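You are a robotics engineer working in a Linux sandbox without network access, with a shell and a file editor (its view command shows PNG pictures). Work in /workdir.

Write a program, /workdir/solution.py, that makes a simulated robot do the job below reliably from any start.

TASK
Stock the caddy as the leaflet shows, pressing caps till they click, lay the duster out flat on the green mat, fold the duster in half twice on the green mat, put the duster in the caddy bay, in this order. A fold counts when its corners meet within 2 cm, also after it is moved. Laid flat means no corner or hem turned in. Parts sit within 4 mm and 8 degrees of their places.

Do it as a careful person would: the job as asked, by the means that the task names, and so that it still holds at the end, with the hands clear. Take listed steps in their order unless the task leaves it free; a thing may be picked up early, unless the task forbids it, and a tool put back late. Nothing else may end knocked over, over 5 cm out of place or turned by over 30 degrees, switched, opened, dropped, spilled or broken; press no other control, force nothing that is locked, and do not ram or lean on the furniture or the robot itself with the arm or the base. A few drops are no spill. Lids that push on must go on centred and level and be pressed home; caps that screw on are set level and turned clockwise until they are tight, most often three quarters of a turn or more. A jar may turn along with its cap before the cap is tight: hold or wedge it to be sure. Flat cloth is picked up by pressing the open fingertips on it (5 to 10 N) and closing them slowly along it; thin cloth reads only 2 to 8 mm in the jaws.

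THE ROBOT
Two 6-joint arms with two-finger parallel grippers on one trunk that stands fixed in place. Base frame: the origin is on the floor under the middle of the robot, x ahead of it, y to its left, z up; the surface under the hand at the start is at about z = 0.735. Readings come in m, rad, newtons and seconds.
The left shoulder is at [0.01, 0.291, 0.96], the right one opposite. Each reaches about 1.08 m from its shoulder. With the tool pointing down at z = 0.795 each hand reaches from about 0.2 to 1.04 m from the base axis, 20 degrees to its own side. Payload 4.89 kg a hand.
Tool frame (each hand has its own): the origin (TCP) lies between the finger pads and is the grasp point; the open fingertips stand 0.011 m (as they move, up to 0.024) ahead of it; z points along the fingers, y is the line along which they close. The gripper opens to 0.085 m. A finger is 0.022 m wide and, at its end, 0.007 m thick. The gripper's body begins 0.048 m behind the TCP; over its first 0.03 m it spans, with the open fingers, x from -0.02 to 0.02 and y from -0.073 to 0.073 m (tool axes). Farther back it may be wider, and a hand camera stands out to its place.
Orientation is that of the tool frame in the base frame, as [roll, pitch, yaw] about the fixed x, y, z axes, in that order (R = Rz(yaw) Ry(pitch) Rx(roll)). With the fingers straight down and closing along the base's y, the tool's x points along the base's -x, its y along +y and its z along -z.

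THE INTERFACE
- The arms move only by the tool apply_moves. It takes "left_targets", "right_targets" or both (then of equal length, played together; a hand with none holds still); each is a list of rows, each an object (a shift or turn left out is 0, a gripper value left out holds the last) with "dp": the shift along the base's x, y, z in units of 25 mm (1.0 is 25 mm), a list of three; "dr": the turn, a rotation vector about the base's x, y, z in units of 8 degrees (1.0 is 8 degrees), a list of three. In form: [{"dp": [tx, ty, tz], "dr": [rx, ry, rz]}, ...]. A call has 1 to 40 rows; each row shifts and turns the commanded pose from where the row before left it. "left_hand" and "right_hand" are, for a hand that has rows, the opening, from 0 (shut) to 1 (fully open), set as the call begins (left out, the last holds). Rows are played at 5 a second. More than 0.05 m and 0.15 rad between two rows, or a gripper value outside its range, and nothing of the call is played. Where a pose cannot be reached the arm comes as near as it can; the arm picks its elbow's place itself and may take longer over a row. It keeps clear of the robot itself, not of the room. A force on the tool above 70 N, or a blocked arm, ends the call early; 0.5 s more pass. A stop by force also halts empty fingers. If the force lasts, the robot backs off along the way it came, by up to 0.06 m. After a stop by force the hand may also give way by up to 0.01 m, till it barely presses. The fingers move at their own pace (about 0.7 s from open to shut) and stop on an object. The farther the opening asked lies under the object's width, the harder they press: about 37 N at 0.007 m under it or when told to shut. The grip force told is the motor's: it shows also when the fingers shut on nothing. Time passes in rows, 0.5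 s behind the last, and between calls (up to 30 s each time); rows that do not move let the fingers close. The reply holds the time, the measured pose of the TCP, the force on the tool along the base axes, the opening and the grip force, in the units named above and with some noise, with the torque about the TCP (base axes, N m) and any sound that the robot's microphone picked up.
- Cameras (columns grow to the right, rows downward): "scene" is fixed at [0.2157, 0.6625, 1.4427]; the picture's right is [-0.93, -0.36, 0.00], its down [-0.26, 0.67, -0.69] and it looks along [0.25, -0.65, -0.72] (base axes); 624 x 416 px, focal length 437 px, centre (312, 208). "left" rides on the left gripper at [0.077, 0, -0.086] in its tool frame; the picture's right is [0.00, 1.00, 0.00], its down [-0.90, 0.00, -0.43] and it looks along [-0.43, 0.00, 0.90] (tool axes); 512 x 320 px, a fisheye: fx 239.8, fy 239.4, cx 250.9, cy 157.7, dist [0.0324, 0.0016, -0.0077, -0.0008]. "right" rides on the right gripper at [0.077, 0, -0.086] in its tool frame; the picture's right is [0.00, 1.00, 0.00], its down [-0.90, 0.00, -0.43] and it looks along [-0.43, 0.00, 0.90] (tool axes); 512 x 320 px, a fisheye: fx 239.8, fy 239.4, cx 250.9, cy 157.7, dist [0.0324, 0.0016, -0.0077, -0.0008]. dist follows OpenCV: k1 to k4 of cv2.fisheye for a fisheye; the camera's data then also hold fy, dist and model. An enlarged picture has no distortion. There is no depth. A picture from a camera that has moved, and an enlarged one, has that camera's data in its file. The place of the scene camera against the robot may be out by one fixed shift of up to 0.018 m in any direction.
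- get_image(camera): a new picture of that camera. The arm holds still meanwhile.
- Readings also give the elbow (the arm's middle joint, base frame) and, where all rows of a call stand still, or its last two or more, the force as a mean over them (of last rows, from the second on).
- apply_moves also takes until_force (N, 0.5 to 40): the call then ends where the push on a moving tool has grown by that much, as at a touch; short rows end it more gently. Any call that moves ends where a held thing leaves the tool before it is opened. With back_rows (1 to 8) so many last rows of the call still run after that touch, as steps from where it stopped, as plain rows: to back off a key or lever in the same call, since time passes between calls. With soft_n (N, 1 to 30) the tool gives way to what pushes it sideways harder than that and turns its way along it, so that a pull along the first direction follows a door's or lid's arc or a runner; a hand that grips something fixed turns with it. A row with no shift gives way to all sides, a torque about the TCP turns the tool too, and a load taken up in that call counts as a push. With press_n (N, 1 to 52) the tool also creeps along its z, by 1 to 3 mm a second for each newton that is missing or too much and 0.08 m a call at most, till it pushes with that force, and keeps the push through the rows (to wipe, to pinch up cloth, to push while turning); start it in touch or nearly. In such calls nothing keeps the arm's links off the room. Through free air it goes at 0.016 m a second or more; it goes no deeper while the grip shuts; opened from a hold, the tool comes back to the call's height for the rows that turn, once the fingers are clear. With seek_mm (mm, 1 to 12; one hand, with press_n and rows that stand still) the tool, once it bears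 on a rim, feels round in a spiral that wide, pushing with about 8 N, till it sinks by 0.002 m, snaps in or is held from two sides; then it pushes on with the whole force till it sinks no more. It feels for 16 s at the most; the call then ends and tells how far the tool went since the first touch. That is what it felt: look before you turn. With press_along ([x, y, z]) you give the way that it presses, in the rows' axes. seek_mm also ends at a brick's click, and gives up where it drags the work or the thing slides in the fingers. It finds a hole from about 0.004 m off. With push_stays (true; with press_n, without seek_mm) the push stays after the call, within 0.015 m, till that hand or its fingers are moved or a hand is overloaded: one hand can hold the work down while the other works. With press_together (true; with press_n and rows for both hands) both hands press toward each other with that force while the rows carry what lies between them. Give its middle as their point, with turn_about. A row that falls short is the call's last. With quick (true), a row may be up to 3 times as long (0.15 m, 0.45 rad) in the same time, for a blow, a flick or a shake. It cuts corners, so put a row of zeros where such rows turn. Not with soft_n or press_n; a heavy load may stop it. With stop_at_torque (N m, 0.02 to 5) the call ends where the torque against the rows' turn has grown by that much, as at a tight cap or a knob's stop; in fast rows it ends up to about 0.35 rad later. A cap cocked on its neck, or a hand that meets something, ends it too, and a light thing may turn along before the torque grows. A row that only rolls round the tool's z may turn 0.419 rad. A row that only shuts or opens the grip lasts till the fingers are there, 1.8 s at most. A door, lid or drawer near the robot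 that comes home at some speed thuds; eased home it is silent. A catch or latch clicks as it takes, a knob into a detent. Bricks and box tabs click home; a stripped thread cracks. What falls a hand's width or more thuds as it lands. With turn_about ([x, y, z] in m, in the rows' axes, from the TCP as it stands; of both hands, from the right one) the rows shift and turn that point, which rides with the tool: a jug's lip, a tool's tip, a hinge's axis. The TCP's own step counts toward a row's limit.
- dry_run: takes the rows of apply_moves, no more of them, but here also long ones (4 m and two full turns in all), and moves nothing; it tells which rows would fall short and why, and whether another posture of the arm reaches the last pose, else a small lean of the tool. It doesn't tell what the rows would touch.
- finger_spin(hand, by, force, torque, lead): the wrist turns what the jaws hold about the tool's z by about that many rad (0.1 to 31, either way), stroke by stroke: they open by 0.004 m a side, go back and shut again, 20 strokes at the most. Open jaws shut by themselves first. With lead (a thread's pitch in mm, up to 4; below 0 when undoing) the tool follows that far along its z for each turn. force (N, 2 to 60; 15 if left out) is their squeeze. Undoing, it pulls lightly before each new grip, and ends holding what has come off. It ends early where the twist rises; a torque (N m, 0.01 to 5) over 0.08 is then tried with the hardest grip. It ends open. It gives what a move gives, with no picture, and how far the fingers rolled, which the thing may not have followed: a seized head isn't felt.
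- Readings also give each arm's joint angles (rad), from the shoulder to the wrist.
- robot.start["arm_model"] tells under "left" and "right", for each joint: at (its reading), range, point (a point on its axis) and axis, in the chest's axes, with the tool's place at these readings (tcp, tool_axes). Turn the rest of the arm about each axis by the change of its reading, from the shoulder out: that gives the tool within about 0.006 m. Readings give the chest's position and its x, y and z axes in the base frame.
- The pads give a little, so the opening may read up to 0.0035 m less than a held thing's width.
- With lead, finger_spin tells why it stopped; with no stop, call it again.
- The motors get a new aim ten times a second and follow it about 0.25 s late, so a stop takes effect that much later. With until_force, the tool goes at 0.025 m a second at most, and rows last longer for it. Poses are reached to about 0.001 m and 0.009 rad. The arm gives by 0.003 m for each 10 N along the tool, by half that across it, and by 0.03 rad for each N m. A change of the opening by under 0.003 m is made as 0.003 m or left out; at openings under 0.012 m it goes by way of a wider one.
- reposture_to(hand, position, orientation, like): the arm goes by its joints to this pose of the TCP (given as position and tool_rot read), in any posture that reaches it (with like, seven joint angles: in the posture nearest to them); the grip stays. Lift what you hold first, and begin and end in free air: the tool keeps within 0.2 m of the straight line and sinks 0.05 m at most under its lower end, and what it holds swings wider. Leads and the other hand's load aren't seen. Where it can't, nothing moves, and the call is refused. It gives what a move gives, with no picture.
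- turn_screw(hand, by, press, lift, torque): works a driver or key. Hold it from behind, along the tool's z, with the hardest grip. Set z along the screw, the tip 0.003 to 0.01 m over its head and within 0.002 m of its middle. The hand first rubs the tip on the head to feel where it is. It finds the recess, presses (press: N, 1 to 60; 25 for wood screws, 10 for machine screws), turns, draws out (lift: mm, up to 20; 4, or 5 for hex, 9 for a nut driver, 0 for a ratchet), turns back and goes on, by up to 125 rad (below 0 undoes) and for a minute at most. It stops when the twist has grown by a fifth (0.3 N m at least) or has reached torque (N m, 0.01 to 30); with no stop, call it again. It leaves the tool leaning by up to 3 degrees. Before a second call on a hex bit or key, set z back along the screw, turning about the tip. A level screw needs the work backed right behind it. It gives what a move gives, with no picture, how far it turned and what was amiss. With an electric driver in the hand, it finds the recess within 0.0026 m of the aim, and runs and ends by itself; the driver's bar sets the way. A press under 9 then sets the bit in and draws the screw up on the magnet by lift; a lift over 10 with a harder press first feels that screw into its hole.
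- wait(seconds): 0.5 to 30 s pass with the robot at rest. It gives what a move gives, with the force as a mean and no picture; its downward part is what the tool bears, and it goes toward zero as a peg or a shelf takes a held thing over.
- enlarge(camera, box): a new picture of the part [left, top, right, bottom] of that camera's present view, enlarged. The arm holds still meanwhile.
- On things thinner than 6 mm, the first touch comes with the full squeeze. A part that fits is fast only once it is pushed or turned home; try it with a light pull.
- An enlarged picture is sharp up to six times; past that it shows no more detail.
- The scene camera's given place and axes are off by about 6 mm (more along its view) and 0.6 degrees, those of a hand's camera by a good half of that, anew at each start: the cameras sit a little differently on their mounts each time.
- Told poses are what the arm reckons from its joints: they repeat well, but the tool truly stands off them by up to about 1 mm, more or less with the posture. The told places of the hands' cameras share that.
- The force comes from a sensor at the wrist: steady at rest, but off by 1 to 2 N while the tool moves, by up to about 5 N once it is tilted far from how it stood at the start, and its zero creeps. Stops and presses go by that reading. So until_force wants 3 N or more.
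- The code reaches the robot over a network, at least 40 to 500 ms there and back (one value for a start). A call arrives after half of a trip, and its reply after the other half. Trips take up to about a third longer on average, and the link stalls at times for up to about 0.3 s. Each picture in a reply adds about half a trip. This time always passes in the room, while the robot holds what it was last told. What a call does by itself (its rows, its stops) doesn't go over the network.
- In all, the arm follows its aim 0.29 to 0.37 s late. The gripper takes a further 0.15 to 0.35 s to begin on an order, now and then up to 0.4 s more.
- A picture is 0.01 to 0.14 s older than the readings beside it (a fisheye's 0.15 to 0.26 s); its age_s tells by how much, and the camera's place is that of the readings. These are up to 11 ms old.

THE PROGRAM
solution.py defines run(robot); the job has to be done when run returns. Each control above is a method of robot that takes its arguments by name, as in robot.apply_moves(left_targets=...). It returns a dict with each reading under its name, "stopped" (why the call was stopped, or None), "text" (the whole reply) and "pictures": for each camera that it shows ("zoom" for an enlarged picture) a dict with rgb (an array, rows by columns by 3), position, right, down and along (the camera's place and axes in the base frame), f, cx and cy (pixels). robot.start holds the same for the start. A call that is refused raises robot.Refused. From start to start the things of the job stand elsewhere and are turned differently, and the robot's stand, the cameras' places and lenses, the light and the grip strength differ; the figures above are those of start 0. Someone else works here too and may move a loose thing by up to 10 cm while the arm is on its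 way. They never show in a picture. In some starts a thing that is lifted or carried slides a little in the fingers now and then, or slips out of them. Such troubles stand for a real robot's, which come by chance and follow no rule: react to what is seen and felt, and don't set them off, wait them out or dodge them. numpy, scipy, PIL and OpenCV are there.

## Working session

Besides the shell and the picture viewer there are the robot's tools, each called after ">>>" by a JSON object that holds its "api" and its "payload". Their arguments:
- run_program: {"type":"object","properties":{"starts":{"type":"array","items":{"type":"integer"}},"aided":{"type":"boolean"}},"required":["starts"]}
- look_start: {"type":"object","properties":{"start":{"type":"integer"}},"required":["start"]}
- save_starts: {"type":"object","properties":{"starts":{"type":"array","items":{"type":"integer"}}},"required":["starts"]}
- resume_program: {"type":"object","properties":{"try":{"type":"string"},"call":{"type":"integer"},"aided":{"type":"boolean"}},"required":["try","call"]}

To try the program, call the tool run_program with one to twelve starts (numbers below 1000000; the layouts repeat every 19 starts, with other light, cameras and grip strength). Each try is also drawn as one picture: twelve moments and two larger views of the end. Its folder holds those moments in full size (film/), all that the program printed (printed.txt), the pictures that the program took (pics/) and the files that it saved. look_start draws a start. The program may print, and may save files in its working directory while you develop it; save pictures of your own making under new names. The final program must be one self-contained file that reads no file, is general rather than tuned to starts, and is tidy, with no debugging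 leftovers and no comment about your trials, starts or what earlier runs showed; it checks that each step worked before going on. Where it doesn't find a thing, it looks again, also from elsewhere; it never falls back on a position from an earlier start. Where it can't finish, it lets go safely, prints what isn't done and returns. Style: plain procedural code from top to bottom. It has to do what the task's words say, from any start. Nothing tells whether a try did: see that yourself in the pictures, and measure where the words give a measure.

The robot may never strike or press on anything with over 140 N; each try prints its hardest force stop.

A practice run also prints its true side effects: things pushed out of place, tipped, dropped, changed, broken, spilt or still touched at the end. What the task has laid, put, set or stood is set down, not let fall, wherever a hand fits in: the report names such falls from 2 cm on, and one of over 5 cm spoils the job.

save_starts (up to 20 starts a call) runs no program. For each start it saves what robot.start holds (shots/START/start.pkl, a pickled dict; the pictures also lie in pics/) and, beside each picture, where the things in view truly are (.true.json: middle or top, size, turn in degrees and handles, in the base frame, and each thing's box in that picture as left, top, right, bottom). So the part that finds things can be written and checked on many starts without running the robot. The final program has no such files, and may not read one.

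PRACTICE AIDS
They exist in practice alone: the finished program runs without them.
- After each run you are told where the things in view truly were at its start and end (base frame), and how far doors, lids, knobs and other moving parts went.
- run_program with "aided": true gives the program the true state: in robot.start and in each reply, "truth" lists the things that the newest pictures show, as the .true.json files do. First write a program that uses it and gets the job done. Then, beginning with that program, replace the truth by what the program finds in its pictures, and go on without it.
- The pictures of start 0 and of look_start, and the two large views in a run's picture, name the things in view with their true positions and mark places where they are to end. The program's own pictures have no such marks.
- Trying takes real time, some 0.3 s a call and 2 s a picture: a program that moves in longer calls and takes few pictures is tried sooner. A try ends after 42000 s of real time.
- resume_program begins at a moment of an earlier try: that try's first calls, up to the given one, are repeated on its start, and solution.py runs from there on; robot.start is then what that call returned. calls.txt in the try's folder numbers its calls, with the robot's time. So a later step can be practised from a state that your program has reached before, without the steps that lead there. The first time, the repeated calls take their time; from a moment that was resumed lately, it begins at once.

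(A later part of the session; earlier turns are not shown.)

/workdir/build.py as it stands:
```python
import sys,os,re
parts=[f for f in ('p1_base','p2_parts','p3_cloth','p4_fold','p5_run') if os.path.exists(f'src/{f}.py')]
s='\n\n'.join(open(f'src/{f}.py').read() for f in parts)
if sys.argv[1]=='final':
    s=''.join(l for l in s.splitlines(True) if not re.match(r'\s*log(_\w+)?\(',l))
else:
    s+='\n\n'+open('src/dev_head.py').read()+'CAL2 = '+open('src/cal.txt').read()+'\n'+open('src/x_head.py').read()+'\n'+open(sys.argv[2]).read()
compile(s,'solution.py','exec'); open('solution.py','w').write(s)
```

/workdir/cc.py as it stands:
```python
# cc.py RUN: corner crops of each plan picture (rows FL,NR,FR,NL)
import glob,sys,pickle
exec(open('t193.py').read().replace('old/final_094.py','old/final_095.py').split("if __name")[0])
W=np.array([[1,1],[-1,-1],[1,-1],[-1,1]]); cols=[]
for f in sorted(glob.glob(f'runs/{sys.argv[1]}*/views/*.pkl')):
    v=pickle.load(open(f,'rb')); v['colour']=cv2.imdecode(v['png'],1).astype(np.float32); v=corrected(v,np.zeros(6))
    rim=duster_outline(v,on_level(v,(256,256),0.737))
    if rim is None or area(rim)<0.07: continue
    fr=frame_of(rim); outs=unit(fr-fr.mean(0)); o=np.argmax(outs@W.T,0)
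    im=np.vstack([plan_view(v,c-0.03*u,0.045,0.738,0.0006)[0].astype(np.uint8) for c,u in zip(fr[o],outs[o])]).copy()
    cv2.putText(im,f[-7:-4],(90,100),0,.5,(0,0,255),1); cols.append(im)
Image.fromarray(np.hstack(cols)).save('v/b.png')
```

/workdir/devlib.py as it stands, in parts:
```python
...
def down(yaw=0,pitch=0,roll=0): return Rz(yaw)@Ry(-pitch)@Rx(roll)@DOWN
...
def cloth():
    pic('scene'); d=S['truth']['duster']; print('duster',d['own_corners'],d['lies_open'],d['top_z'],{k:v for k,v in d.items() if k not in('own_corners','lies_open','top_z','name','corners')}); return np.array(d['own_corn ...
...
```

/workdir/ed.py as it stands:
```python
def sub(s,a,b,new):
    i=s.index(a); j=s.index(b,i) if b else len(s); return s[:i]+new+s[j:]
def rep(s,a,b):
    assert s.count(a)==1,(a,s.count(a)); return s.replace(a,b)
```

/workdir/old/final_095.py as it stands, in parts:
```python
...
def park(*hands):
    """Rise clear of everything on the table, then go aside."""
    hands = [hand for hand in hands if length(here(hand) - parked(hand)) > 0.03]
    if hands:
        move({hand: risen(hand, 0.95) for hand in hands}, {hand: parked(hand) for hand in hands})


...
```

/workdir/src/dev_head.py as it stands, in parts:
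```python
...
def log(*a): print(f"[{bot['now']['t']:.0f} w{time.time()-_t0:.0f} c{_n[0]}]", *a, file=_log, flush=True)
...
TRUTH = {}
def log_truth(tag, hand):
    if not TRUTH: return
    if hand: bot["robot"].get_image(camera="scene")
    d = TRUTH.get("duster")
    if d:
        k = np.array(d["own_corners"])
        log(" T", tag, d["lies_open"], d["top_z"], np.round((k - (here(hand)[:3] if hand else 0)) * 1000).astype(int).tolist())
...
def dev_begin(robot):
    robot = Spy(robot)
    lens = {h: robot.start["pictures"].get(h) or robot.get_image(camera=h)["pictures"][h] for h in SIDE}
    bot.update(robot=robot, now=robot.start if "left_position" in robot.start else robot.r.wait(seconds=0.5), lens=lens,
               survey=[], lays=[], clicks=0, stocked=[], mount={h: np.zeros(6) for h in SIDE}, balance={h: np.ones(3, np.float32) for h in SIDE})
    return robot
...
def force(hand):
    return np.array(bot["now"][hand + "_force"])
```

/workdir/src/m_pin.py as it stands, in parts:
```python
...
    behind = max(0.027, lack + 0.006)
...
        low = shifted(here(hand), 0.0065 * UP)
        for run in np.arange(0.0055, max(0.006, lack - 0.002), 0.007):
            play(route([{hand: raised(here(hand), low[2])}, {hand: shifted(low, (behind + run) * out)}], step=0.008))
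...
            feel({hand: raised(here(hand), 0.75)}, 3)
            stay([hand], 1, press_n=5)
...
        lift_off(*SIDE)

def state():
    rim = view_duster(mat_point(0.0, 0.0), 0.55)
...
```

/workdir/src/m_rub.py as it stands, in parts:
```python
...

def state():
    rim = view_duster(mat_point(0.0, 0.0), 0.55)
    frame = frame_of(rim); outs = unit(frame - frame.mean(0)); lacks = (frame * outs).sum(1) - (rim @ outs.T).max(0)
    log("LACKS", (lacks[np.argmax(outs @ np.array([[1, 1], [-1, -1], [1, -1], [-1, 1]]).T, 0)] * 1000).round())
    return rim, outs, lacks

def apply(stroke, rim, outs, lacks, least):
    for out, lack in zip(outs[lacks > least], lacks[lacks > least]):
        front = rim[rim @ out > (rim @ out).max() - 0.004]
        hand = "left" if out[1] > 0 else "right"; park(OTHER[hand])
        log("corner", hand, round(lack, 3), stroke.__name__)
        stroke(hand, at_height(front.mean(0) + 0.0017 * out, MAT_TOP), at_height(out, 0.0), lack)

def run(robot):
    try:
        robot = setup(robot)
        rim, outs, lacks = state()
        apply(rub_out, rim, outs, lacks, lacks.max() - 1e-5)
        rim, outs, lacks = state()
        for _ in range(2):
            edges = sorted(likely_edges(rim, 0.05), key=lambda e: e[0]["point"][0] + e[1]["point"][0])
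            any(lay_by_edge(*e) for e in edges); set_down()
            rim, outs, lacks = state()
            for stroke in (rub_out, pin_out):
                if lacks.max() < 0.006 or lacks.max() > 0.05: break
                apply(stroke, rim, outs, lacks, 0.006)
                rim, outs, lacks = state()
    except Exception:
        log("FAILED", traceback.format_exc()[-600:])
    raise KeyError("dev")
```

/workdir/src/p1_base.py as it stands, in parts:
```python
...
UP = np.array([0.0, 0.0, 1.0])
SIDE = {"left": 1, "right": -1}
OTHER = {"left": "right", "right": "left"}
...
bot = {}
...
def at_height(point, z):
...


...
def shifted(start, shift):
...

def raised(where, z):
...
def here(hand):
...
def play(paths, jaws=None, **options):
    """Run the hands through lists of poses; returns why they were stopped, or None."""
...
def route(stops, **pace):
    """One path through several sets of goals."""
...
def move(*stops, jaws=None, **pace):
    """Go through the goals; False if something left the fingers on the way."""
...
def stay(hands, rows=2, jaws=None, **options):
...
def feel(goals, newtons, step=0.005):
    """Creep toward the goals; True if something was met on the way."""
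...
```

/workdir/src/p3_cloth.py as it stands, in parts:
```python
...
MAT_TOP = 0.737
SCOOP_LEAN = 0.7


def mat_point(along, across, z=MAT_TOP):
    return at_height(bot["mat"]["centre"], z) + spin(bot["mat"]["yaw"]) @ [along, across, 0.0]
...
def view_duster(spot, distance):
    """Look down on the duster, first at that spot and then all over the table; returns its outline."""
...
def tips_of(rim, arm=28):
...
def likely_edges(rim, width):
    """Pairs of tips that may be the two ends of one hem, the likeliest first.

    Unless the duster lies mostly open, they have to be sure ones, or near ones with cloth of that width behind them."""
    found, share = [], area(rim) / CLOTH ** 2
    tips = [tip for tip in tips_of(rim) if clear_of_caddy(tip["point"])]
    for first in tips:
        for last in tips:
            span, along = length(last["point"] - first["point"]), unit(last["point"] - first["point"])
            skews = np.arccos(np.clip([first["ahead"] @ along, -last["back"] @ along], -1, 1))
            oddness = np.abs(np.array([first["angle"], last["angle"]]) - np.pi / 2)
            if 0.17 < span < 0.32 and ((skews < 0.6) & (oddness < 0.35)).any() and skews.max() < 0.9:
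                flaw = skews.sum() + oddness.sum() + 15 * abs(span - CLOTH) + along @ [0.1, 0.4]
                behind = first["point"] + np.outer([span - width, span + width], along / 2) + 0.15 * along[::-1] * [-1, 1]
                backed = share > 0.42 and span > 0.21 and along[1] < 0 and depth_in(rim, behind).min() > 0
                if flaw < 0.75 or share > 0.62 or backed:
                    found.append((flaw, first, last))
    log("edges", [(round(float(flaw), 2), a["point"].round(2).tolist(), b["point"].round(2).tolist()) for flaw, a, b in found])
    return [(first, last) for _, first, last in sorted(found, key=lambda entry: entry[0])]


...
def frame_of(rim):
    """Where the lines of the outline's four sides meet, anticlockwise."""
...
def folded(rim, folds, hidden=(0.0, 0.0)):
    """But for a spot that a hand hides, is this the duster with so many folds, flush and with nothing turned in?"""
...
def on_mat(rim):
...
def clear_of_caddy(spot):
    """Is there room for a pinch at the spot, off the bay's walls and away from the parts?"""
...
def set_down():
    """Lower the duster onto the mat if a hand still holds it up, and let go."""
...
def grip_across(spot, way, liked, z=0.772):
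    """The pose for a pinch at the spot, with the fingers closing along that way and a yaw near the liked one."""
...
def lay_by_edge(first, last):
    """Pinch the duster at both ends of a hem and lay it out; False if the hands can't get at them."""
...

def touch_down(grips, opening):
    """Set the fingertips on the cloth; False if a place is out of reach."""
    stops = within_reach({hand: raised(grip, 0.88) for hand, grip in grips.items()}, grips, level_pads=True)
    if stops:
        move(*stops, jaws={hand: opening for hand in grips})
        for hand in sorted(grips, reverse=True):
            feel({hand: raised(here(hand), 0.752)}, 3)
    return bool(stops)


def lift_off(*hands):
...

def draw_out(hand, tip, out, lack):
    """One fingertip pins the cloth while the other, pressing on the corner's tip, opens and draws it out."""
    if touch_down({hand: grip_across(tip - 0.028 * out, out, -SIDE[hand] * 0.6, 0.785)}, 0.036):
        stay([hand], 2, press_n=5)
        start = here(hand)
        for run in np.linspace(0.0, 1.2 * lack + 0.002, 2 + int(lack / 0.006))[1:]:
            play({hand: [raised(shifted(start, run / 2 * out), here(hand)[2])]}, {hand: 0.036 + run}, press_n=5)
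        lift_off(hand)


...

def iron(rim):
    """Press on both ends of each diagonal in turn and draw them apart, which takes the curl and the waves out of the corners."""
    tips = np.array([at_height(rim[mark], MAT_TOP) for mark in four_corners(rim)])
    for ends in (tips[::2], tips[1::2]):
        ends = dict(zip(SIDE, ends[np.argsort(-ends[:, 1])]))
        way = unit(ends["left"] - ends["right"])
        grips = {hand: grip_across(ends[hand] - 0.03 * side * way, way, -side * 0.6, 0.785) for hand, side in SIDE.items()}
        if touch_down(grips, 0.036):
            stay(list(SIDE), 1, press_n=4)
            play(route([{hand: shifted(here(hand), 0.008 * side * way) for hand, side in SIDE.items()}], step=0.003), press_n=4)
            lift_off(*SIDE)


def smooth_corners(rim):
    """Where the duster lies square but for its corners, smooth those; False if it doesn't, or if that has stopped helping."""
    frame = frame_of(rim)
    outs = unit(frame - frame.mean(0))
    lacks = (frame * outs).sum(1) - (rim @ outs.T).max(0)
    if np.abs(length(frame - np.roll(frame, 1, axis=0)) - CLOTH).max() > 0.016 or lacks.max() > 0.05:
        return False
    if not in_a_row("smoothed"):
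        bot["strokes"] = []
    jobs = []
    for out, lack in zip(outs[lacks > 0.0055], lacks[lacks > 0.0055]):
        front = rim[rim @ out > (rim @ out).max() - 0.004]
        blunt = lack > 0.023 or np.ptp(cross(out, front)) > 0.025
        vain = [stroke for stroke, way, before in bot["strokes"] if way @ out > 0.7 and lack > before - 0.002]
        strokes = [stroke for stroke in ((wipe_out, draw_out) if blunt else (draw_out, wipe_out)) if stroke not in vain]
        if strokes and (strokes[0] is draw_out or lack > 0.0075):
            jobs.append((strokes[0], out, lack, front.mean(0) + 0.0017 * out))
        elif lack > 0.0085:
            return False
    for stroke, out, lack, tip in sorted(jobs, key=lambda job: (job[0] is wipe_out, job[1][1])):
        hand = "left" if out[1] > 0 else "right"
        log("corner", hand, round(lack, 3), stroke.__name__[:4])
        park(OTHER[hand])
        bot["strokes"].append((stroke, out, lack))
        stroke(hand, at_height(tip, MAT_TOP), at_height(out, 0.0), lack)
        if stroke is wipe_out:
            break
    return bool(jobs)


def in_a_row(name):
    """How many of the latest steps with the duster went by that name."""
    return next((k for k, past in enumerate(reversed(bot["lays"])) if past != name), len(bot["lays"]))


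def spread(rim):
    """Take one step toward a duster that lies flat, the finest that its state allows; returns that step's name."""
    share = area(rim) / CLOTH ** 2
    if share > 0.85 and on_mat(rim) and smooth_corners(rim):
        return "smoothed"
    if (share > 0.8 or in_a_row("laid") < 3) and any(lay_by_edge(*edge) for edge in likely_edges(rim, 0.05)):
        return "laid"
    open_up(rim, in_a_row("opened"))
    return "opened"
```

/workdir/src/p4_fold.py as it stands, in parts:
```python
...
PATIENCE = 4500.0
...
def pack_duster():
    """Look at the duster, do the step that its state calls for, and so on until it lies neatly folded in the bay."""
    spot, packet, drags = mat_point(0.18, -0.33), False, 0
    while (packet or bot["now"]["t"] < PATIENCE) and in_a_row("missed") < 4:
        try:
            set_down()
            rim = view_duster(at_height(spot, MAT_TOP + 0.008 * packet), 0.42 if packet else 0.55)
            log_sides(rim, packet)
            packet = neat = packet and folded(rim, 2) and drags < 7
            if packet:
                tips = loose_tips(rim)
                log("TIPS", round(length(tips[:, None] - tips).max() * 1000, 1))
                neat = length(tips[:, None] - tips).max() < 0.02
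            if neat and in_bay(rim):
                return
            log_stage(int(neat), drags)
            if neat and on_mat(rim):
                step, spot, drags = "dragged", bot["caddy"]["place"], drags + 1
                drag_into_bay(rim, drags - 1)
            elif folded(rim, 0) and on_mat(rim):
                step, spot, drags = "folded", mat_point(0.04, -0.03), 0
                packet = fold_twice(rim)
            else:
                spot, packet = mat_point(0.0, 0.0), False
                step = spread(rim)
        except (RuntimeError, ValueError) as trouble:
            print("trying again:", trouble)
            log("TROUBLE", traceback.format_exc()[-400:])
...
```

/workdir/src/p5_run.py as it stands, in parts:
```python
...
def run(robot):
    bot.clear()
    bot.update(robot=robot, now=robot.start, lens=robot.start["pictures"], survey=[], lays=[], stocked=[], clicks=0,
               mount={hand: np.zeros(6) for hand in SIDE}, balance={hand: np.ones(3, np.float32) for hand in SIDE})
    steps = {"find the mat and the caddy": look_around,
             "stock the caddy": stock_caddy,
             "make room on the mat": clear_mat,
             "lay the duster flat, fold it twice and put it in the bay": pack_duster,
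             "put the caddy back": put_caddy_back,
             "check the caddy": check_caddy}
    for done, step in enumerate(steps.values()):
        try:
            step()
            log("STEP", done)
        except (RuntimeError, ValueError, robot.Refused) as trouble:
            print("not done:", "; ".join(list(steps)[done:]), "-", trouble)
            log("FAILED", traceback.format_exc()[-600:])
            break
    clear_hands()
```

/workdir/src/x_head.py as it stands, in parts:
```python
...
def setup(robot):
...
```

View /workdir/v/b.png

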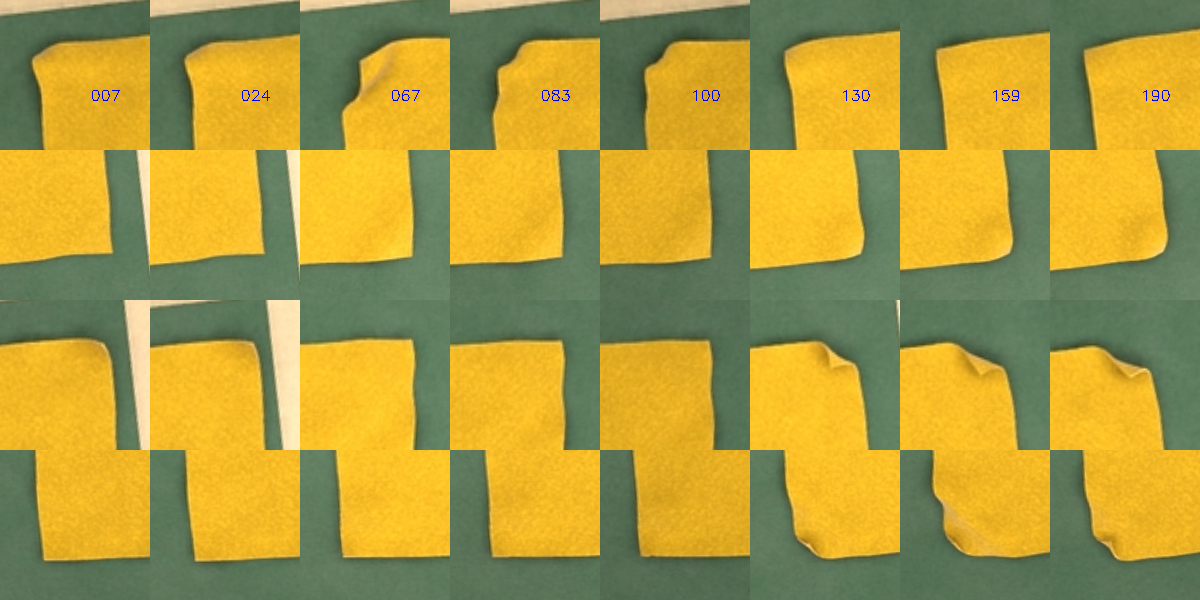

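```bash
cd /workdir
python3 - <<'E'
s=open('src/m_rub.py').read()
s=s[s.index('def state():'):s.index('def run(robot):')]
s='''def held_wipe(hand, tip, out, lack):
    behind = max(0.027, lack + 0.006)
    if touch_down({hand: grip_across(tip - (behind - 0.03) * out, out, -SIDE[hand] * 0.6, 0.785),
                   OTHER[hand]: grip_across(tip - (0.33 - lack) * out, out, SIDE[hand] * 0.6, 0.785)}, 0.06):
        stay([OTHER[hand]], 1, press_n=4, push_stays=True)
        log("down", here(hand)[2].round(4), here(OTHER[hand])[2].round(4), force(OTHER[hand])); log_truth("down", OTHER[hand])
        low = shifted(here(hand), 0.0065 * UP)
        for run in np.arange(0.0055, max(0.006, lack - 0.002), 0.007):
            play(route([{hand: raised(here(hand), low[2])}, {hand: shifted(low, (behind + run) * out)}], step=0.008))
            log_truth("wiped", OTHER[hand])
            feel({hand: raised(here(hand), 0.75)}, 3)
            stay([hand], 1, press_n=5)
            log_truth("pressed", OTHER[hand]); log(force(OTHER[hand]))
        lift_off(*SIDE)

'''+s+'''def run(robot):
    try:
        robot = setup(robot)
        rim, outs, lacks = state()
        for _ in range(2):
            edges = sorted(likely_edges(rim, 0.05), key=lambda e: e[0]["point"][0] + e[1]["point"][0])
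            any(lay_by_edge(*e) for e in edges); set_down()
            rim, outs, lacks = state()
            for stroke in (held_wipe, draw_out):
                if lacks.max() < 0.006 or lacks.max() > 0.05: break
                apply(stroke, rim, outs, lacks, 0.006)
                rim, outs, lacks = state()
    except Exception:
        log("FAILED", traceback.format_exc()[-600:])
    raise KeyError("dev")
'''
open('src/m_pin.py','w').write(s)
E
python3 build.py dev src/m_pin.py
for r in 081 089 091 093; do ./steps.sh $r; done | grep -oE "\|c[0-9]+ (\.[89][0-9]*|1\.0[0-9]*) S0 (same|flip)[^|]*\|c[0-9]+ [0-9.]+" | awk '{print $4, $2, "->", $NF}' | sort | tr '\n' ';'
```

```text
flip .82 -> .88;flip .83 -> .84;flip .85 -> .94;flip .91 -> .93;flip .96 -> .98;flip .97 -> .99;flip .98 -> .98;flip .98 -> .98;flip .99 -> .99;flip .99 -> .99;flip .99 -> .99;flip .99 -> .99;flip .99 -> 1.0;flip 1.0 -> 1.0;flip 1.0 -> 1.0;flip 1.0 -> 1.0;flip 1.0 -> 1.0;flip 1.0 -> 1.0;flip 1.0 -> 1.0;flip 1.0 -> 1.0;flip 1.0 -> 1.0;flip 1.0 -> 1.0;flip 1.0 -> 1.0;flip 1.01 -> 1.01;flip 1.01 -> 1.01;flip 1.02 -> 1.02;same .82 -> .83;
```

>>> {"api": "resume_program", "payload": {"try": "093_start139", "call": 206, "aided": true}}

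```text
start 139: the program crashed; ended at 567 s after 147 calls; force stops 0; side effects: none; picture: runs/099_start139/film.png
truly, at the start (base frame, m): cleaning caddy middle [0.45, 0.02, 0.749], turned 1.0 degrees; cleaner bottle middle [0.683, -0.187, 0.779], turned 134.0 degrees; swab tube middle [0.416, -0.159, 0.77], turned -113.0 degrees; dusting brush middle [0.42, -0.247, 0.775], turned 179.0 degrees; air blower middle [0.491, -0.188, 0.787], turned -41.0 degrees; bottle cap middle [0.605, -0.207, 0.747], turned 1.0 degrees; tube cap middle [0.619, -0.076, 0.745], turned 112.0 degrees; brush cap middle [0.729, -0.095, 0.749], turned 32.0 degrees; duster middle [0.709, 0.032, 0.755], its own corners [[0.651, -0.014, 0.736], [0.624, 0.056, 0.756], [0.795, 0.064, 0.736], [0.777, -0.02, 0.743]], 23% lying open; green mat top [0.484, 0.338, 0.737], turned -84.0 degrees; caddy bay top [0.45, -0.005, 0.742], turned 1.0 degrees; short antenna middle [0.683, -0.324, 0.784], turned 96.0 degrees; radio housing middle [0.621, -0.401, 0.795], turned -84.0 degrees; antenna holder middle [0.683, -0.324, 0.747], turned -84.0 degrees; channel knob middle [0.516, -0.363, 0.745], turned 96.0 degrees; volume knob middle [0.495, -0.445, 0.743], turned 96.0 degrees
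truly, at the end (base frame, m): cleaning caddy middle [0.457, -0.108, 0.748], turned 116.0 degrees; cleaner bottle middle [0.683, -0.187, 0.779], turned 134.0 degrees; swab tube middle [0.466, -0.232, 0.77], turned -158.0 degrees; dusting brush middle [0.421, -0.25, 0.775], turned 178.0 degrees; air blower middle [0.588, -0.223, 0.787], turned -69.0 degrees; bottle cap middle [0.609, -0.205, 0.747], turned 3.0 degrees; tube cap middle [0.619, -0.076, 0.745], turned 112.0 degrees; brush cap middle [0.729, -0.095, 0.749], turned 32.0 degrees; duster middle [0.508, 0.318, 0.738], its own corners [[0.639, 0.477, 0.738], [0.653, 0.198, 0.747], [0.376, 0.161, 0.738], [0.348, 0.452, 0.746]], 98% lying open; green mat top [0.484, 0.338, 0.737], turned -84.0 degrees; caddy bay top [0.479, -0.097, 0.741], turned 116.0 degrees; radio housing middle [0.621, -0.401, 0.795], turned -84.0 degrees; volume knob middle [0.495, -0.445, 0.743], turned 96.0 degrees; channel knob middle [0.516, -0.363, 0.745], turned 96.0 degrees; short antenna middle [0.683, -0.324, 0.784], turned 96.0 degrees; antenna holder middle [0.683, -0.324, 0.747], turned -84.0 degrees
truly, parts that move: spares carton right wall turns from 90 (shut) to 0 (open) degrees: 2 at the start, 2 to 2 on the way, 2 at the end; spares carton right bottom flap turns from 90 (shut) to 0 (open) degrees: -0 at the start, -0 to -0 on the way, -0 at the end; spares carton right top flap turns from 90 (shut) to 0 (open) degrees: -0 at the start, -0 to -0 on the way, -0 at the end; spares carton back top flap turns from 90 (shut) to 0 (open) degrees: 0 at the start, 0 to 0 on the way, 0 at the end; spares carton back wall turns from 90 (shut) to 0 (open) degrees: 178 at the start, 178 to 178 on the way, 178 at the end
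Traceback (most recent call last):
  File "solution.py", line 2108, in run
    raise KeyError("dev")
KeyError: 'dev'
```

```bash
cd /workdir; cat runs/099*/log.txt | sed 's/np.float64//g' | grep -v "edges\|stretched\|span" | cut -c1-160; python3 cc.py 099
```

```text
[328 w4 c7]  T view 0.99 0.754 [[655, 463, 738], [674, 179, 754], [389, 149, 738], [371, 443, 742]]
[328 w4 c7] LACKS [5. 4. 5. 3.]
[328 w4 c8] edge lay flip [(0.9), (2.4)]
[347 w53 c18] STOP stopped in row 1 (left hand): the held thing left the tool; the commanded pose is now the measured one
[354 w72 c19] pinched ['right', 'left'] [0.0024, 0.0016] [0.7641, 0.7655]
[371 w128 c32] pinched ['left'] [0.0024] [0.7656]
[406 w217 c50]  T view 1.0 0.748 [[358, 466, 745], [375, 175, 738], [667, 195, 747], [639, 484, 738]]
[406 w217 c50] LACKS [13.  3.  4.  3.]
[406 w217 c50] corner left 0.013 held_wipe
[417 w233 c55] down 0.7568 0.757 [-0.6 -0.7  4. ]
[417 w234 c56]  T down 1.0 0.748 [[-75, 226, -12], [-58, -65, -19], [234, -45, -10], [206, 244, -19]]
[419 w241 c58]  T wiped 0.99 0.747 [[-67, 229, -12], [-56, -63, -19], [235, -37, -11], [225, 257, -19]]
[422 w249 c61]  T pressed 0.99 0.747 [[-67, 228, -11], [-56, -63, -19], [235, -37, -10], [223, 254, -19]]
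[422 w249 c61] [-0.5 -0.6  4.2]
[434 w264 c69]  T view 0.99 0.747 [[366, 468, 746], [377, 177, 738], [668, 203, 747], [652, 493, 738]]
[434 w264 c69] LACKS [0. 6. 1. 2.]
[436 w267 c70] corner right 0.006 draw_out
[460 w299 c83]  T view 0.99 0.747 [[366, 468, 746], [376, 176, 738], [668, 203, 747], [652, 493, 738]]
[460 w299 c83] LACKS [0. 4. 2. 2.]
[460 w299 c84] edge lay flip [(0.8), (2.4)]
[471 w325 c91] STOP stopped in row 1 (right hand): the held thing left the tool; the commanded pose is now the measured one
[478 w347 c95] pinched ['right', 'left'] [0.0024, 0.0019] [0.7634, 0.7653]
[512 w444 c113]  T view 0.98 0.747 [[639, 477, 738], [650, 201, 747], [376, 161, 738], [348, 452, 746]]
[512 w444 c113] LACKS [ 2.  4. 13. -0.]
[515 w446 c114] corner right 0.013 held_wipe
[525 w463 c119] down 0.7572 0.757 [-0.4  0.5  1.7]
[525 w464 c120]  T down 0.98 0.747 [[225, 84, -19], [236, -192, -10], [-38, -232, -19], [-66, 59, -11]]
[527 w470 c122]  T wiped 0.98 0.747 [[225, 84, -19], [254, -205, -10], [-38, -232, -19], [-66, 58, -11]]
[529 w477 c125]  T pressed 0.98 0.746 [[225, 84, -19], [256, -207, -19], [-38, -232, -19], [-66, 59, -11]]
[529 w477 c125] [-0.2  0.4  3.6]
[542 w490 c133]  T view 0.98 0.755 [[639, 477, 738], [656, 196, 755], [376, 161, 738], [348, 452, 746]]
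[542 w490 c133] LACKS [ 2.  3. 12. -0.]
[545 w492 c134] corner right 0.012 draw_out
[567 w525 c147]  T view 0.98 0.747 [[639, 477, 738], [653, 198, 747], [376, 161, 738], [348, 452, 746]]
[567 w525 c147] LACKS [ 3.  4. 12.  0.]
```

View /workdir/v/b.png

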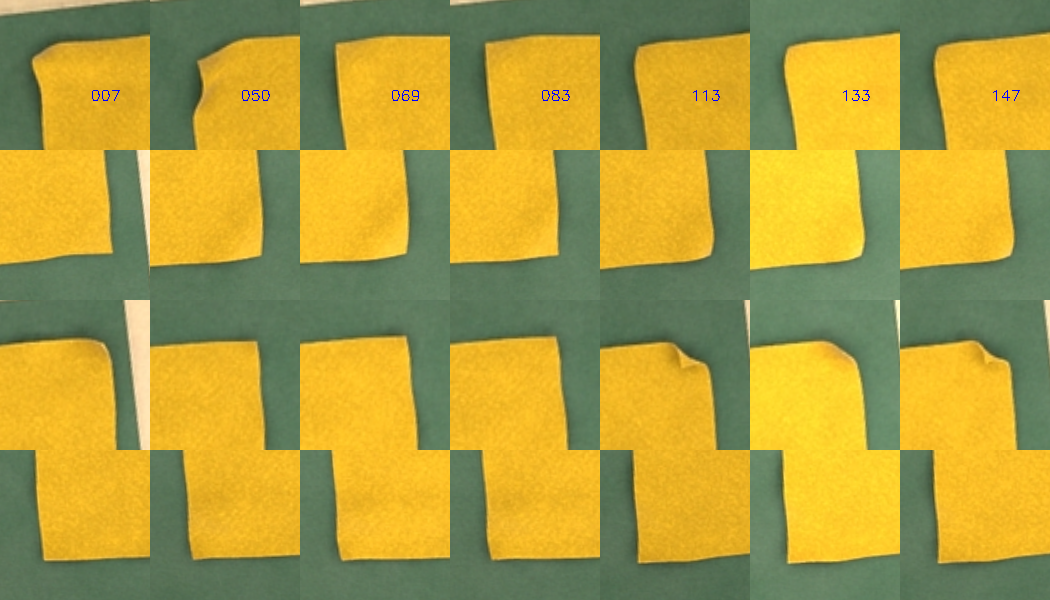

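```bash
cd /workdir
python3 - <<'E'
s=open('src/m_rub.py').read()
s=s[s.index('def state():'):s.index('def apply(')]
s=s+'''def tipz(tag, corner, out):
    bot["robot"].get_image(camera="scene"); k = np.array(TRUTH["duster"]["own_corners"])[1]
    log(tag, round(1000 * (k - corner) @ out), round(1000 * k[2] - 738), "pad", round(1000 * ((here("right")[:3] - corner) @ out + 0.03)), round(1000 * here("right")[2] - 757, 1), force("right")[2])

def run(robot):
    try:
        robot = setup(robot)
        rim, outs, lacks = state()
        k = np.argmax(outs @ [1, -1]); out = at_height(outs[k], 0.0); corner = at_height(frame_of(rim)[k], MAT_TOP); hand = "right"
        touch_down({hand: grip_across(corner - 0.012 * out - 0.06 * out, out, 0.6, 0.785), "left": grip_across(corner - 0.33 * out, out, -0.6, 0.785)}, 0.06)
        stay(["left"], 1, press_n=4, push_stays=True)
        base = shifted(here(hand), 0.042 * out)
        def pad(s, h): return {hand: shifted(base, s * out + h * UP)}
        def press(s, rows):
            play(route([pad(s, 0.0065)], step=0.008)); feel({hand: raised(here(hand), 0.75)}, 3); stay([hand], rows, press_n=5); tipz("  under", corner, out)
            move(pad(s, 0.03), step=0.008); tipz(f"after s={s} rows={rows}", corner, out)
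        def wipe(s, rows):
            move(pad(-0.046, 0.03), pad(-0.046, 0.0065), step=0.015); press(s, rows)
        def refold():
            move(pad(0.008, 0.03), pad(0.008, 0.005), step=0.015); press(-0.032, 1)
        tipz("start", corner, out)
        wipe(-0.008, 1); wipe(-0.008, 1)
        refold(); wipe(-0.008, 35)
        refold(); wipe(-0.008, 1); wipe(-0.008, 1); wipe(-0.008, 1)
        refold(); wipe(-0.014, 1); wipe(-0.014, 1)
    except Exception:
        log("FAILED", traceback.format_exc()[-600:])
    raise KeyError("dev")
'''
open('src/m_dwell.py','w').write(s)
E
python3 build.py dev src/m_dwell.py
```

```text
(no output)
```

>>> {"api": "resume_program", "payload": {"try": "093_start139", "call": 206, "aided": true}}

```text
start 139: the program crashed; ended at 424 s after 90 calls; force stops 0; side effects: duster is still touched; picture: runs/100_start139/film.png
truly, at the start (base frame, m): cleaning caddy middle [0.45, 0.02, 0.749], turned 1.0 degrees; cleaner bottle middle [0.683, -0.187, 0.779], turned 134.0 degrees; swab tube middle [0.416, -0.159, 0.77], turned -113.0 degrees; dusting brush middle [0.42, -0.247, 0.775], turned 179.0 degrees; air blower middle [0.491, -0.188, 0.787], turned -41.0 degrees; bottle cap middle [0.605, -0.207, 0.747], turned 1.0 degrees; tube cap middle [0.619, -0.076, 0.745], turned 112.0 degrees; brush cap middle [0.729, -0.095, 0.749], turned 32.0 degrees; duster middle [0.709, 0.032, 0.755], its own corners [[0.651, -0.014, 0.736], [0.624, 0.056, 0.756], [0.795, 0.064, 0.736], [0.777, -0.02, 0.743]], 23% lying open; green mat top [0.484, 0.338, 0.737], turned -84.0 degrees; caddy bay top [0.45, -0.005, 0.742], turned 1.0 degrees; short antenna middle [0.683, -0.324, 0.784], turned 96.0 degrees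; radio housing middle [0.621, -0.401, 0.795], turned -84.0 degrees; antenna holder middle [0.683, -0.324, 0.747], turned -84.0 degrees; channel knob middle [0.516, -0.363, 0.745], turned 96.0 degrees; volume knob middle [0.495, -0.445, 0.743], turned 96.0 degrees
truly, at the end (base frame, m): cleaning caddy middle [0.457, -0.108, 0.748], turned 116.0 degrees; cleaner bottle middle [0.683, -0.187, 0.779], turned 134.0 degrees; swab tube middle [0.466, -0.232, 0.77], turned -158.0 degrees; dusting brush middle [0.421, -0.25, 0.775], turned 178.0 degrees; air blower middle [0.588, -0.223, 0.787], turned -69.0 degrees; bottle cap middle [0.609, -0.205, 0.747], turned 3.0 degrees; tube cap middle [0.619, -0.076, 0.745], turned 112.0 degrees; brush cap middle [0.729, -0.095, 0.749], turned 32.0 degrees; duster middle [0.525, 0.307, 0.738], its own corners [[0.655, 0.463, 0.738], [0.677, 0.176, 0.752], [0.389, 0.149, 0.738], [0.372, 0.442, 0.743]], 99% lying open; green mat top [0.484, 0.338, 0.737], turned -84.0 degrees; caddy bay top [0.479, -0.097, 0.741], turned 116.0 degrees; leaflet middle [0.827, 0.34, 0.868], turned -83.0 degrees; red tape gun middle [0.419, 0.647, 0.764], turned 16.0 degrees
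Traceback (most recent call last):
  File "solution.py", line 2099, in run
    raise KeyError("dev")
KeyError: 'dev'
```

```bash
cd /workdir; cat runs/100*/log.txt | sed 's/np.float64//g' | cut -c1-160
```

```text
[328 w5 c7]  T view 0.99 0.754 [[655, 463, 738], [674, 179, 754], [389, 149, 738], [371, 443, 742]]
[328 w5 c7] LACKS [5. 4. 5. 3.]
[338 w24 c13] start -12 17 pad -42 0.3 -0.2
[344 w42 c18]   under 1 -1 pad -7 0.1 3.2
[346 w47 c20] after s=-0.008 rows=1 -7 15 pad -7 27.8 -0.9
[351 w67 c25]   under 1 -1 pad -7 0.1 2.8
[353 w74 c27] after s=-0.008 rows=1 -7 15 pad -8 27.8 -0.3
[359 w95 c32]   under -38 2 pad -32 0.6 3.4
[360 w102 c34] after s=-0.032 rows=1 -31 15 pad -32 29.5 -0.6
[372 w142 c39]   under -2 -1 pad -8 -0.2 5.4
[374 w148 c41] after s=-0.008 rows=35 -8 15 pad -8 27.6 -0.1
[380 w170 c46]   under -37 1 pad -32 0.7 2.8
[381 w177 c48] after s=-0.032 rows=1 -29 16 pad -32 28.7 -0.9
[386 w195 c53]   under -2 -1 pad -7 -0.1 3.3
[388 w202 c55] after s=-0.008 rows=1 -8 15 pad -9 28.7 -0.5
[394 w225 c60]   under -2 -1 pad -8 0.0 4.1
[395 w231 c62] after s=-0.008 rows=1 -8 15 pad -7 28.6 -0.2
[401 w256 c67]   under -2 -1 pad -7 0.0 3.6
[402 w263 c69] after s=-0.008 rows=1 -7 14 pad -8 29.0 -0.6
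[408 w283 c74]   under -36 1 pad -32 0.7 3.0
[410 w289 c76] after s=-0.032 rows=1 -29 16 pad -32 28.2 -0.2
[415 w306 c81]   under 0 0 pad -13 0.1 3.3
[417 w314 c83] after s=-0.014 rows=1 -7 14 pad -14 28.3 -0.6
[422 w337 c88]   under 0 0 pad -14 0.1 3.5
[424 w342 c90] after s=-0.014 rows=1 -7 14 pad -14 28.6 -0.3
```

```bash
cd /workdir
python3 - <<'E'
from ed import *
s=open('src/p3_cloth.py').read()
s=sub(s,'def draw_out(','def iron(rim):','''def part_fingers(hand, out, far):
    """One fingertip pins the cloth while the other, pressing too, moves out by so far."""
    start = here(hand)
    for run in np.linspace(0.0, far, 2 + int(far / 0.008))[1:]:
        play({hand: [raised(shifted(start, run / 2 * out), here(hand)[2])]}, {hand: SMOOTHING + run}, press_n=5)


def draw_out(hand, tip, out, lack):
    """Press on a corner's tip and draw it out."""
    park(OTHER[hand])
    if touch_down({hand: grip_across(tip - 0.028 * out, out, -SIDE[hand] * 0.6, 0.785)}):
        stay([hand], 2, press_n=5)
        part_fingers(hand, out, 1.2 * lack + 0.002)
        lift_off(hand)


def wipe_out(hand, tip, out, lack):
    """While the other hand pins the duster, stroke a turned-in corner outward just clear of the cloth and press it down."""
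    behind = max(0.029, lack + 0.006)
    insets = {hand: behind + SMOOTHING / 2, OTHER[hand]: 0.33 - lack}
    if touch_down({h: grip_across(tip - inset * out, out, -SIDE[h] * 0.6, 0.785) for h, inset in insets.items()}):
        stay([OTHER[hand]], 1, press_n=4, push_stays=True)
        low = shifted(here(hand), 0.0065 * UP)
        for run in np.arange(0.0035, max(0.004, lack - 0.004), 0.007):
            play(route([{hand: raised(here(hand), low[2])}, {hand: shifted(low, (behind + run) * out)}], step=0.008))
            feel({hand: raised(here(hand), 0.752)}, 3)
            stay([hand], 1, press_n=5)
            log_truth("pressed", hand)
        part_fingers(hand, out, 0.005)
        lift_off(*SIDE)


''')
s=rep(s,'def touch_down(grips, opening):','def touch_down(grips):')
s=rep(s,'jaws={hand: opening for hand in grips})','jaws={hand: SMOOTHING for hand in grips})')
s=rep(s,'if touch_down(grips, 0.036):','if touch_down(grips):')
s=rep(s,'SCOOP_LEAN = 0.7\n','SCOOP_LEAN = 0.7\n# The jaws\' opening for pressing on the cloth.\nSMOOTHING = 0.036\n')
open('src/p3_cloth.py','w').write(s)
E
grep -n "behind" old/final_095.py | tail -4
```

```text
1169:                backed = share > 0.42 and span > 0.21 and along[1] < 0 and depth_in(rim, behind).min() > 0
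1464:    behind = max(0.027, lack + 0.006)
1465:    if touch_down({hand: grip_across(tip - (behind - 0.03) * out, out, -SIDE[hand] * 0.6, 0.785)}, 0.06):
1468:            play(route([{hand: raised(here(hand), low[2])}, {hand: shifted(low, (behind + run) * out)}], step=0.008))
```

```bash
cd /workdir; python3 - <<'E'
from ed import *
s=open('src/p3_cloth.py').read()
s=rep(s,'behind = max(0.029, lack + 0.006)','behind = max(0.033, lack + 0.013)')
s=rep(s,'''        park(OTHER[hand])
        bot["strokes"].append''','''        bot["strokes"].append''')
s=rep(s,'''    if not in_a_row("smoothed"):
        bot["strokes"] = []
''','')
s=rep(s,'''        return "smoothed"
''','''        return "smoothed"
    bot["strokes"] = []
''')
s=rep(s,'''def in_a_row(name):''','''def curls_end_face_up():
    """Were the corners that needed smoothing mostly the far left and near right ones, which lie face up in the packet?"""
    return sum(lack * out[0] * out[1] for _, out, lack in bot["strokes"]) > 0


def in_a_row(name):''')
s=rep(s,'''    """Pairs of tips that may be the two ends of one hem, the likeliest first.
''','''    """Pairs of tips that may be the two ends of one hem, the likeliest first; every third time the near hem is favoured.
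''')
s=rep(s,'''    tips = [tip for tip in tips_of(rim) if clear_of_caddy(tip["point"])]
''','''    favour = 1.5 if share > 0.9 and bot["lays"].count("laid") % 3 == 0 else 0.4
    tips = [tip for tip in tips_of(rim) if clear_of_caddy(tip["point"])]
''')
s=rep(s,'along @ [0.1, 0.4]','along @ [0.1, favour]')
open('src/p3_cloth.py','w').write(s)

s=open('src/p4_fold.py').read()
s=rep(s,'''        try:
            set_down()
            rim = view_duster(at_height(spot''','''        choosy = bot["now"]["t"] < PATIENCE - 900
        try:
            set_down()
            rim = view_duster(at_height(spot''')
s=rep(s,'.max() < 0.02\n            if neat and in_bay','.max() < (0.0175 if choosy else 0.02)\n            if neat and in_bay')
s=rep(s,'elif folded(rim, 0) and on_mat(rim):','elif folded(rim, 0) and on_mat(rim) and not (choosy and "folded" in bot["lays"] and curls_end_face_up()):')
s=rep(s,'''    """Look at the duster, do the step that its state calls for, and so on until it lies neatly folded in the bay."""
''','''    """Look at the duster, do the step that its state calls for, and so on until it lies neatly folded in the bay.

    While there is time for another go, a packet needs a margin on the 2 cm, and a new go starts with the curls face down."""
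''')
open('src/p4_fold.py','w').write(s)
s=open('src/p5_run.py').read()
s=rep(s,'survey=[], lays=[], stocked=[], clicks=0,','survey=[], lays=[], strokes=[], stocked=[], clicks=0,')
open('src/p5_run.py','w').write(s)
s=open('src/dev_head.py').read()
s=rep(s,'lays=[], clicks','lays=[], strokes=[], clicks')
open('src/dev_head.py','w').write(s)
s=open('src/m_rub.py').read()
s=s[s.index('def state():'):s.index('def run(robot):')]+'''def run(robot):
    try:
        robot = setup(robot)
        rim, outs, lacks = state()
        apply(wipe_out, rim, outs, lacks, lacks.max() - 1e-5)
        while time.time() - _t0 < 600:
            set_down(); rim, outs, lacks = state(); log(folded(rim, 0), curls_end_face_up())
            bot["lays"].append(spread(rim))
        set_down(); state()
    except Exception:
        log("FAILED", traceback.format_exc()[-600:])
    raise KeyError("dev")
'''
open('src/m_flow.py','w').write(s)
E
python3 build.py dev src/m_flow.py; sed -n '/^def part_fingers/,/^def iron/p;/^def smooth_corners/,$p' src/p3_cloth.py
```

```text
def part_fingers(hand, out, far):
    """One fingertip pins the cloth while the other, pressing too, moves out by so far."""
    start = here(hand)
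    for run in np.linspace(0.0, far, 2 + int(far / 0.008))[1:]:
        play({hand: [raised(shifted(start, run / 2 * out), here(hand)[2])]}, {hand: SMOOTHING + run}, press_n=5)


def draw_out(hand, tip, out, lack):
    """Press on a corner's tip and draw it out."""
    park(OTHER[hand])
    if touch_down({hand: grip_across(tip - 0.028 * out, out, -SIDE[hand] * 0.6, 0.785)}):
        stay([hand], 2, press_n=5)
        part_fingers(hand, out, 1.2 * lack + 0.002)
        lift_off(hand)


def wipe_out(hand, tip, out, lack):
    """While the other hand pins the duster, stroke a turned-in corner outward just clear of the cloth and press it down."""
    behind = max(0.033, lack + 0.013)
    insets = {hand: behind + SMOOTHING / 2, OTHER[hand]: 0.33 - lack}
    if touch_down({h: grip_across(tip - inset * out, out, -SIDE[h] * 0.6, 0.785) for h, inset in insets.items()}):
        stay([OTHER[hand]], 1, press_n=4, push_stays=True)
        low = shifted(here(hand), 0.0065 * UP)
        for run in np.arange(0.0035, max(0.004, lack - 0.004), 0.007):
            play(route([{hand: raised(here(hand), low[2])}, {hand: shifted(low, (behind + run) * out)}], step=0.008))
            feel({hand: raised(here(hand), 0.752)}, 3)
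            stay([hand], 1, press_n=5)
            log_truth("pressed", hand)
        part_fingers(hand, out, 0.005)
        lift_off(*SIDE)


def iron(rim):
def smooth_corners(rim):
    """Where the duster lies square but for its corners, smooth those; False if it doesn't, or if that has stopped helping."""
    frame = frame_of(rim)
    outs = unit(frame - frame.mean(0))
    lacks = (frame * outs).sum(1) - (rim @ outs.T).max(0)
    if np.abs(length(frame - np.roll(frame, 1, axis=0)) - CLOTH).max() > 0.016 or lacks.max() > 0.05:
        return False
    jobs = []
    for out, lack in zip(outs[lacks > 0.0055], lacks[lacks > 0.0055]):
        front = rim[rim @ out > (rim @ out).max() - 0.004]
        blunt = lack > 0.023 or np.ptp(cross(out, front)) > 0.025
        vain = [stroke for stroke, way, before in bot["strokes"] if way @ out > 0.7 and lack > before - 0.002]
        strokes = [stroke for stroke in ((wipe_out, draw_out) if blunt else (draw_out, wipe_out)) if stroke not in vain]
        if strokes and (strokes[0] is draw_out or lack > 0.0075):
            jobs.append((strokes[0], out, lack, front.mean(0) + 0.0017 * out))
        elif lack > 0.0085:
            return False
    for stroke, out, lack, tip in sorted(jobs, key=lambda job: (job[0] is wipe_out, job[1][1])):
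        hand = "left" if out[1] > 0 else "right"
        log("corner", hand, round(lack, 3), stroke.__name__[:4])
        bot["strokes"].append((stroke, out, lack))
        stroke(hand, at_height(tip, MAT_TOP), at_height(out, 0.0), lack)
        if stroke is wipe_out:
            break
    return bool(jobs)


def curls_end_face_up():
    """Were the corners that needed smoothing mostly the far left and near right ones, which lie face up in the packet?"""
    return sum(lack * out[0] * out[1] for _, out, lack in bot["strokes"]) > 0


def in_a_row(name):
    """How many of the latest steps with the duster went by that name."""
    return next((k for k, past in enumerate(reversed(bot["lays"])) if past != name), len(bot["lays"]))


def spread(rim):
    """Take one step toward a duster that lies flat, the finest that its state allows; returns that step's name."""
    share = area(rim) / CLOTH ** 2
    if share > 0.85 and on_mat(rim) and smooth_corners(rim):
        return "smoothed"
    bot["strokes"] = []
    if (share > 0.8 or in_a_row("laid") < 3) and any(lay_by_edge(*edge) for edge in likely_edges(rim, 0.05)):
        return "laid"
    open_up(rim, in_a_row("opened"))
    return "opened"
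```

>>> {"api": "resume_program", "payload": {"try": "093_start139", "call": 206, "aided": true}}

```text
start 139: the program crashed; ended at 583 s after 166 calls; force stops 0; side effects: none; picture: runs/101_start139/film.png
truly, at the start (base frame, m): cleaning caddy middle [0.45, 0.02, 0.749], turned 1.0 degrees; cleaner bottle middle [0.683, -0.187, 0.779], turned 134.0 degrees; swab tube middle [0.416, -0.159, 0.77], turned -113.0 degrees; dusting brush middle [0.42, -0.247, 0.775], turned 179.0 degrees; air blower middle [0.491, -0.188, 0.787], turned -41.0 degrees; bottle cap middle [0.605, -0.207, 0.747], turned 1.0 degrees; tube cap middle [0.619, -0.076, 0.745], turned 112.0 degrees; brush cap middle [0.729, -0.095, 0.749], turned 32.0 degrees; duster middle [0.709, 0.032, 0.755], its own corners [[0.651, -0.014, 0.736], [0.624, 0.056, 0.756], [0.795, 0.064, 0.736], [0.777, -0.02, 0.743]], 23% lying open; green mat top [0.484, 0.338, 0.737], turned -84.0 degrees; caddy bay top [0.45, -0.005, 0.742], turned 1.0 degrees; short antenna middle [0.683, -0.324, 0.784], turned 96.0 degrees; radio housing middle [0.621, -0.401, 0.795], turned -84.0 degrees; antenna holder middle [0.683, -0.324, 0.747], turned -84.0 degrees; channel knob middle [0.516, -0.363, 0.745], turned 96.0 degrees; volume knob middle [0.495, -0.445, 0.743], turned 96.0 degrees
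truly, at the end (base frame, m): cleaning caddy middle [0.457, -0.108, 0.748], turned 116.0 degrees; cleaner bottle middle [0.683, -0.187, 0.779], turned 134.0 degrees; swab tube middle [0.466, -0.232, 0.77], turned -158.0 degrees; dusting brush middle [0.421, -0.25, 0.775], turned 178.0 degrees; air blower middle [0.588, -0.223, 0.787], turned -69.0 degrees; bottle cap middle [0.609, -0.205, 0.747], turned 3.0 degrees; tube cap middle [0.619, -0.076, 0.745], turned 112.0 degrees; brush cap middle [0.729, -0.095, 0.749], turned 32.0 degrees; duster middle [0.512, 0.313, 0.738], its own corners [[0.638, 0.475, 0.738], [0.67, 0.188, 0.754], [0.381, 0.155, 0.738], [0.349, 0.443, 0.745]], 100% lying open; green mat top [0.484, 0.338, 0.737], turned -84.0 degrees; caddy bay top [0.479, -0.097, 0.741], turned 116.0 degrees; radio housing middle [0.621, -0.401, 0.795], turned -84.0 degrees; volume knob middle [0.495, -0.445, 0.743], turned 96.0 degrees; channel knob middle [0.516, -0.363, 0.745], turned 96.0 degrees; short antenna middle [0.683, -0.324, 0.784], turned 96.0 degrees; antenna holder middle [0.683, -0.324, 0.747], turned -84.0 degrees
truly, parts that move: spares carton right wall turns from 90 (shut) to 0 (open) degrees: 2 at the start, 2 to 2 on the way, 2 at the end; spares carton right bottom flap turns from 90 (shut) to 0 (open) degrees: -0 at the start, -0 to -0 on the way, -0 at the end; spares carton right top flap turns from 90 (shut) to 0 (open) degrees: -0 at the start, -0 to -0 on the way, -0 at the end; spares carton back top flap turns from 90 (shut) to 0 (open) degrees: 0 at the start, 0 to 0 on the way, 0 at the end; spares carton back wall turns from 90 (shut) to 0 (open) degrees: 178 at the start, 178 to 178 on the way, 178 at the end
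Traceback (most recent call last):
  File "solution.py", line 2108, in run
    raise KeyError("dev")
KeyError: 'dev'
```

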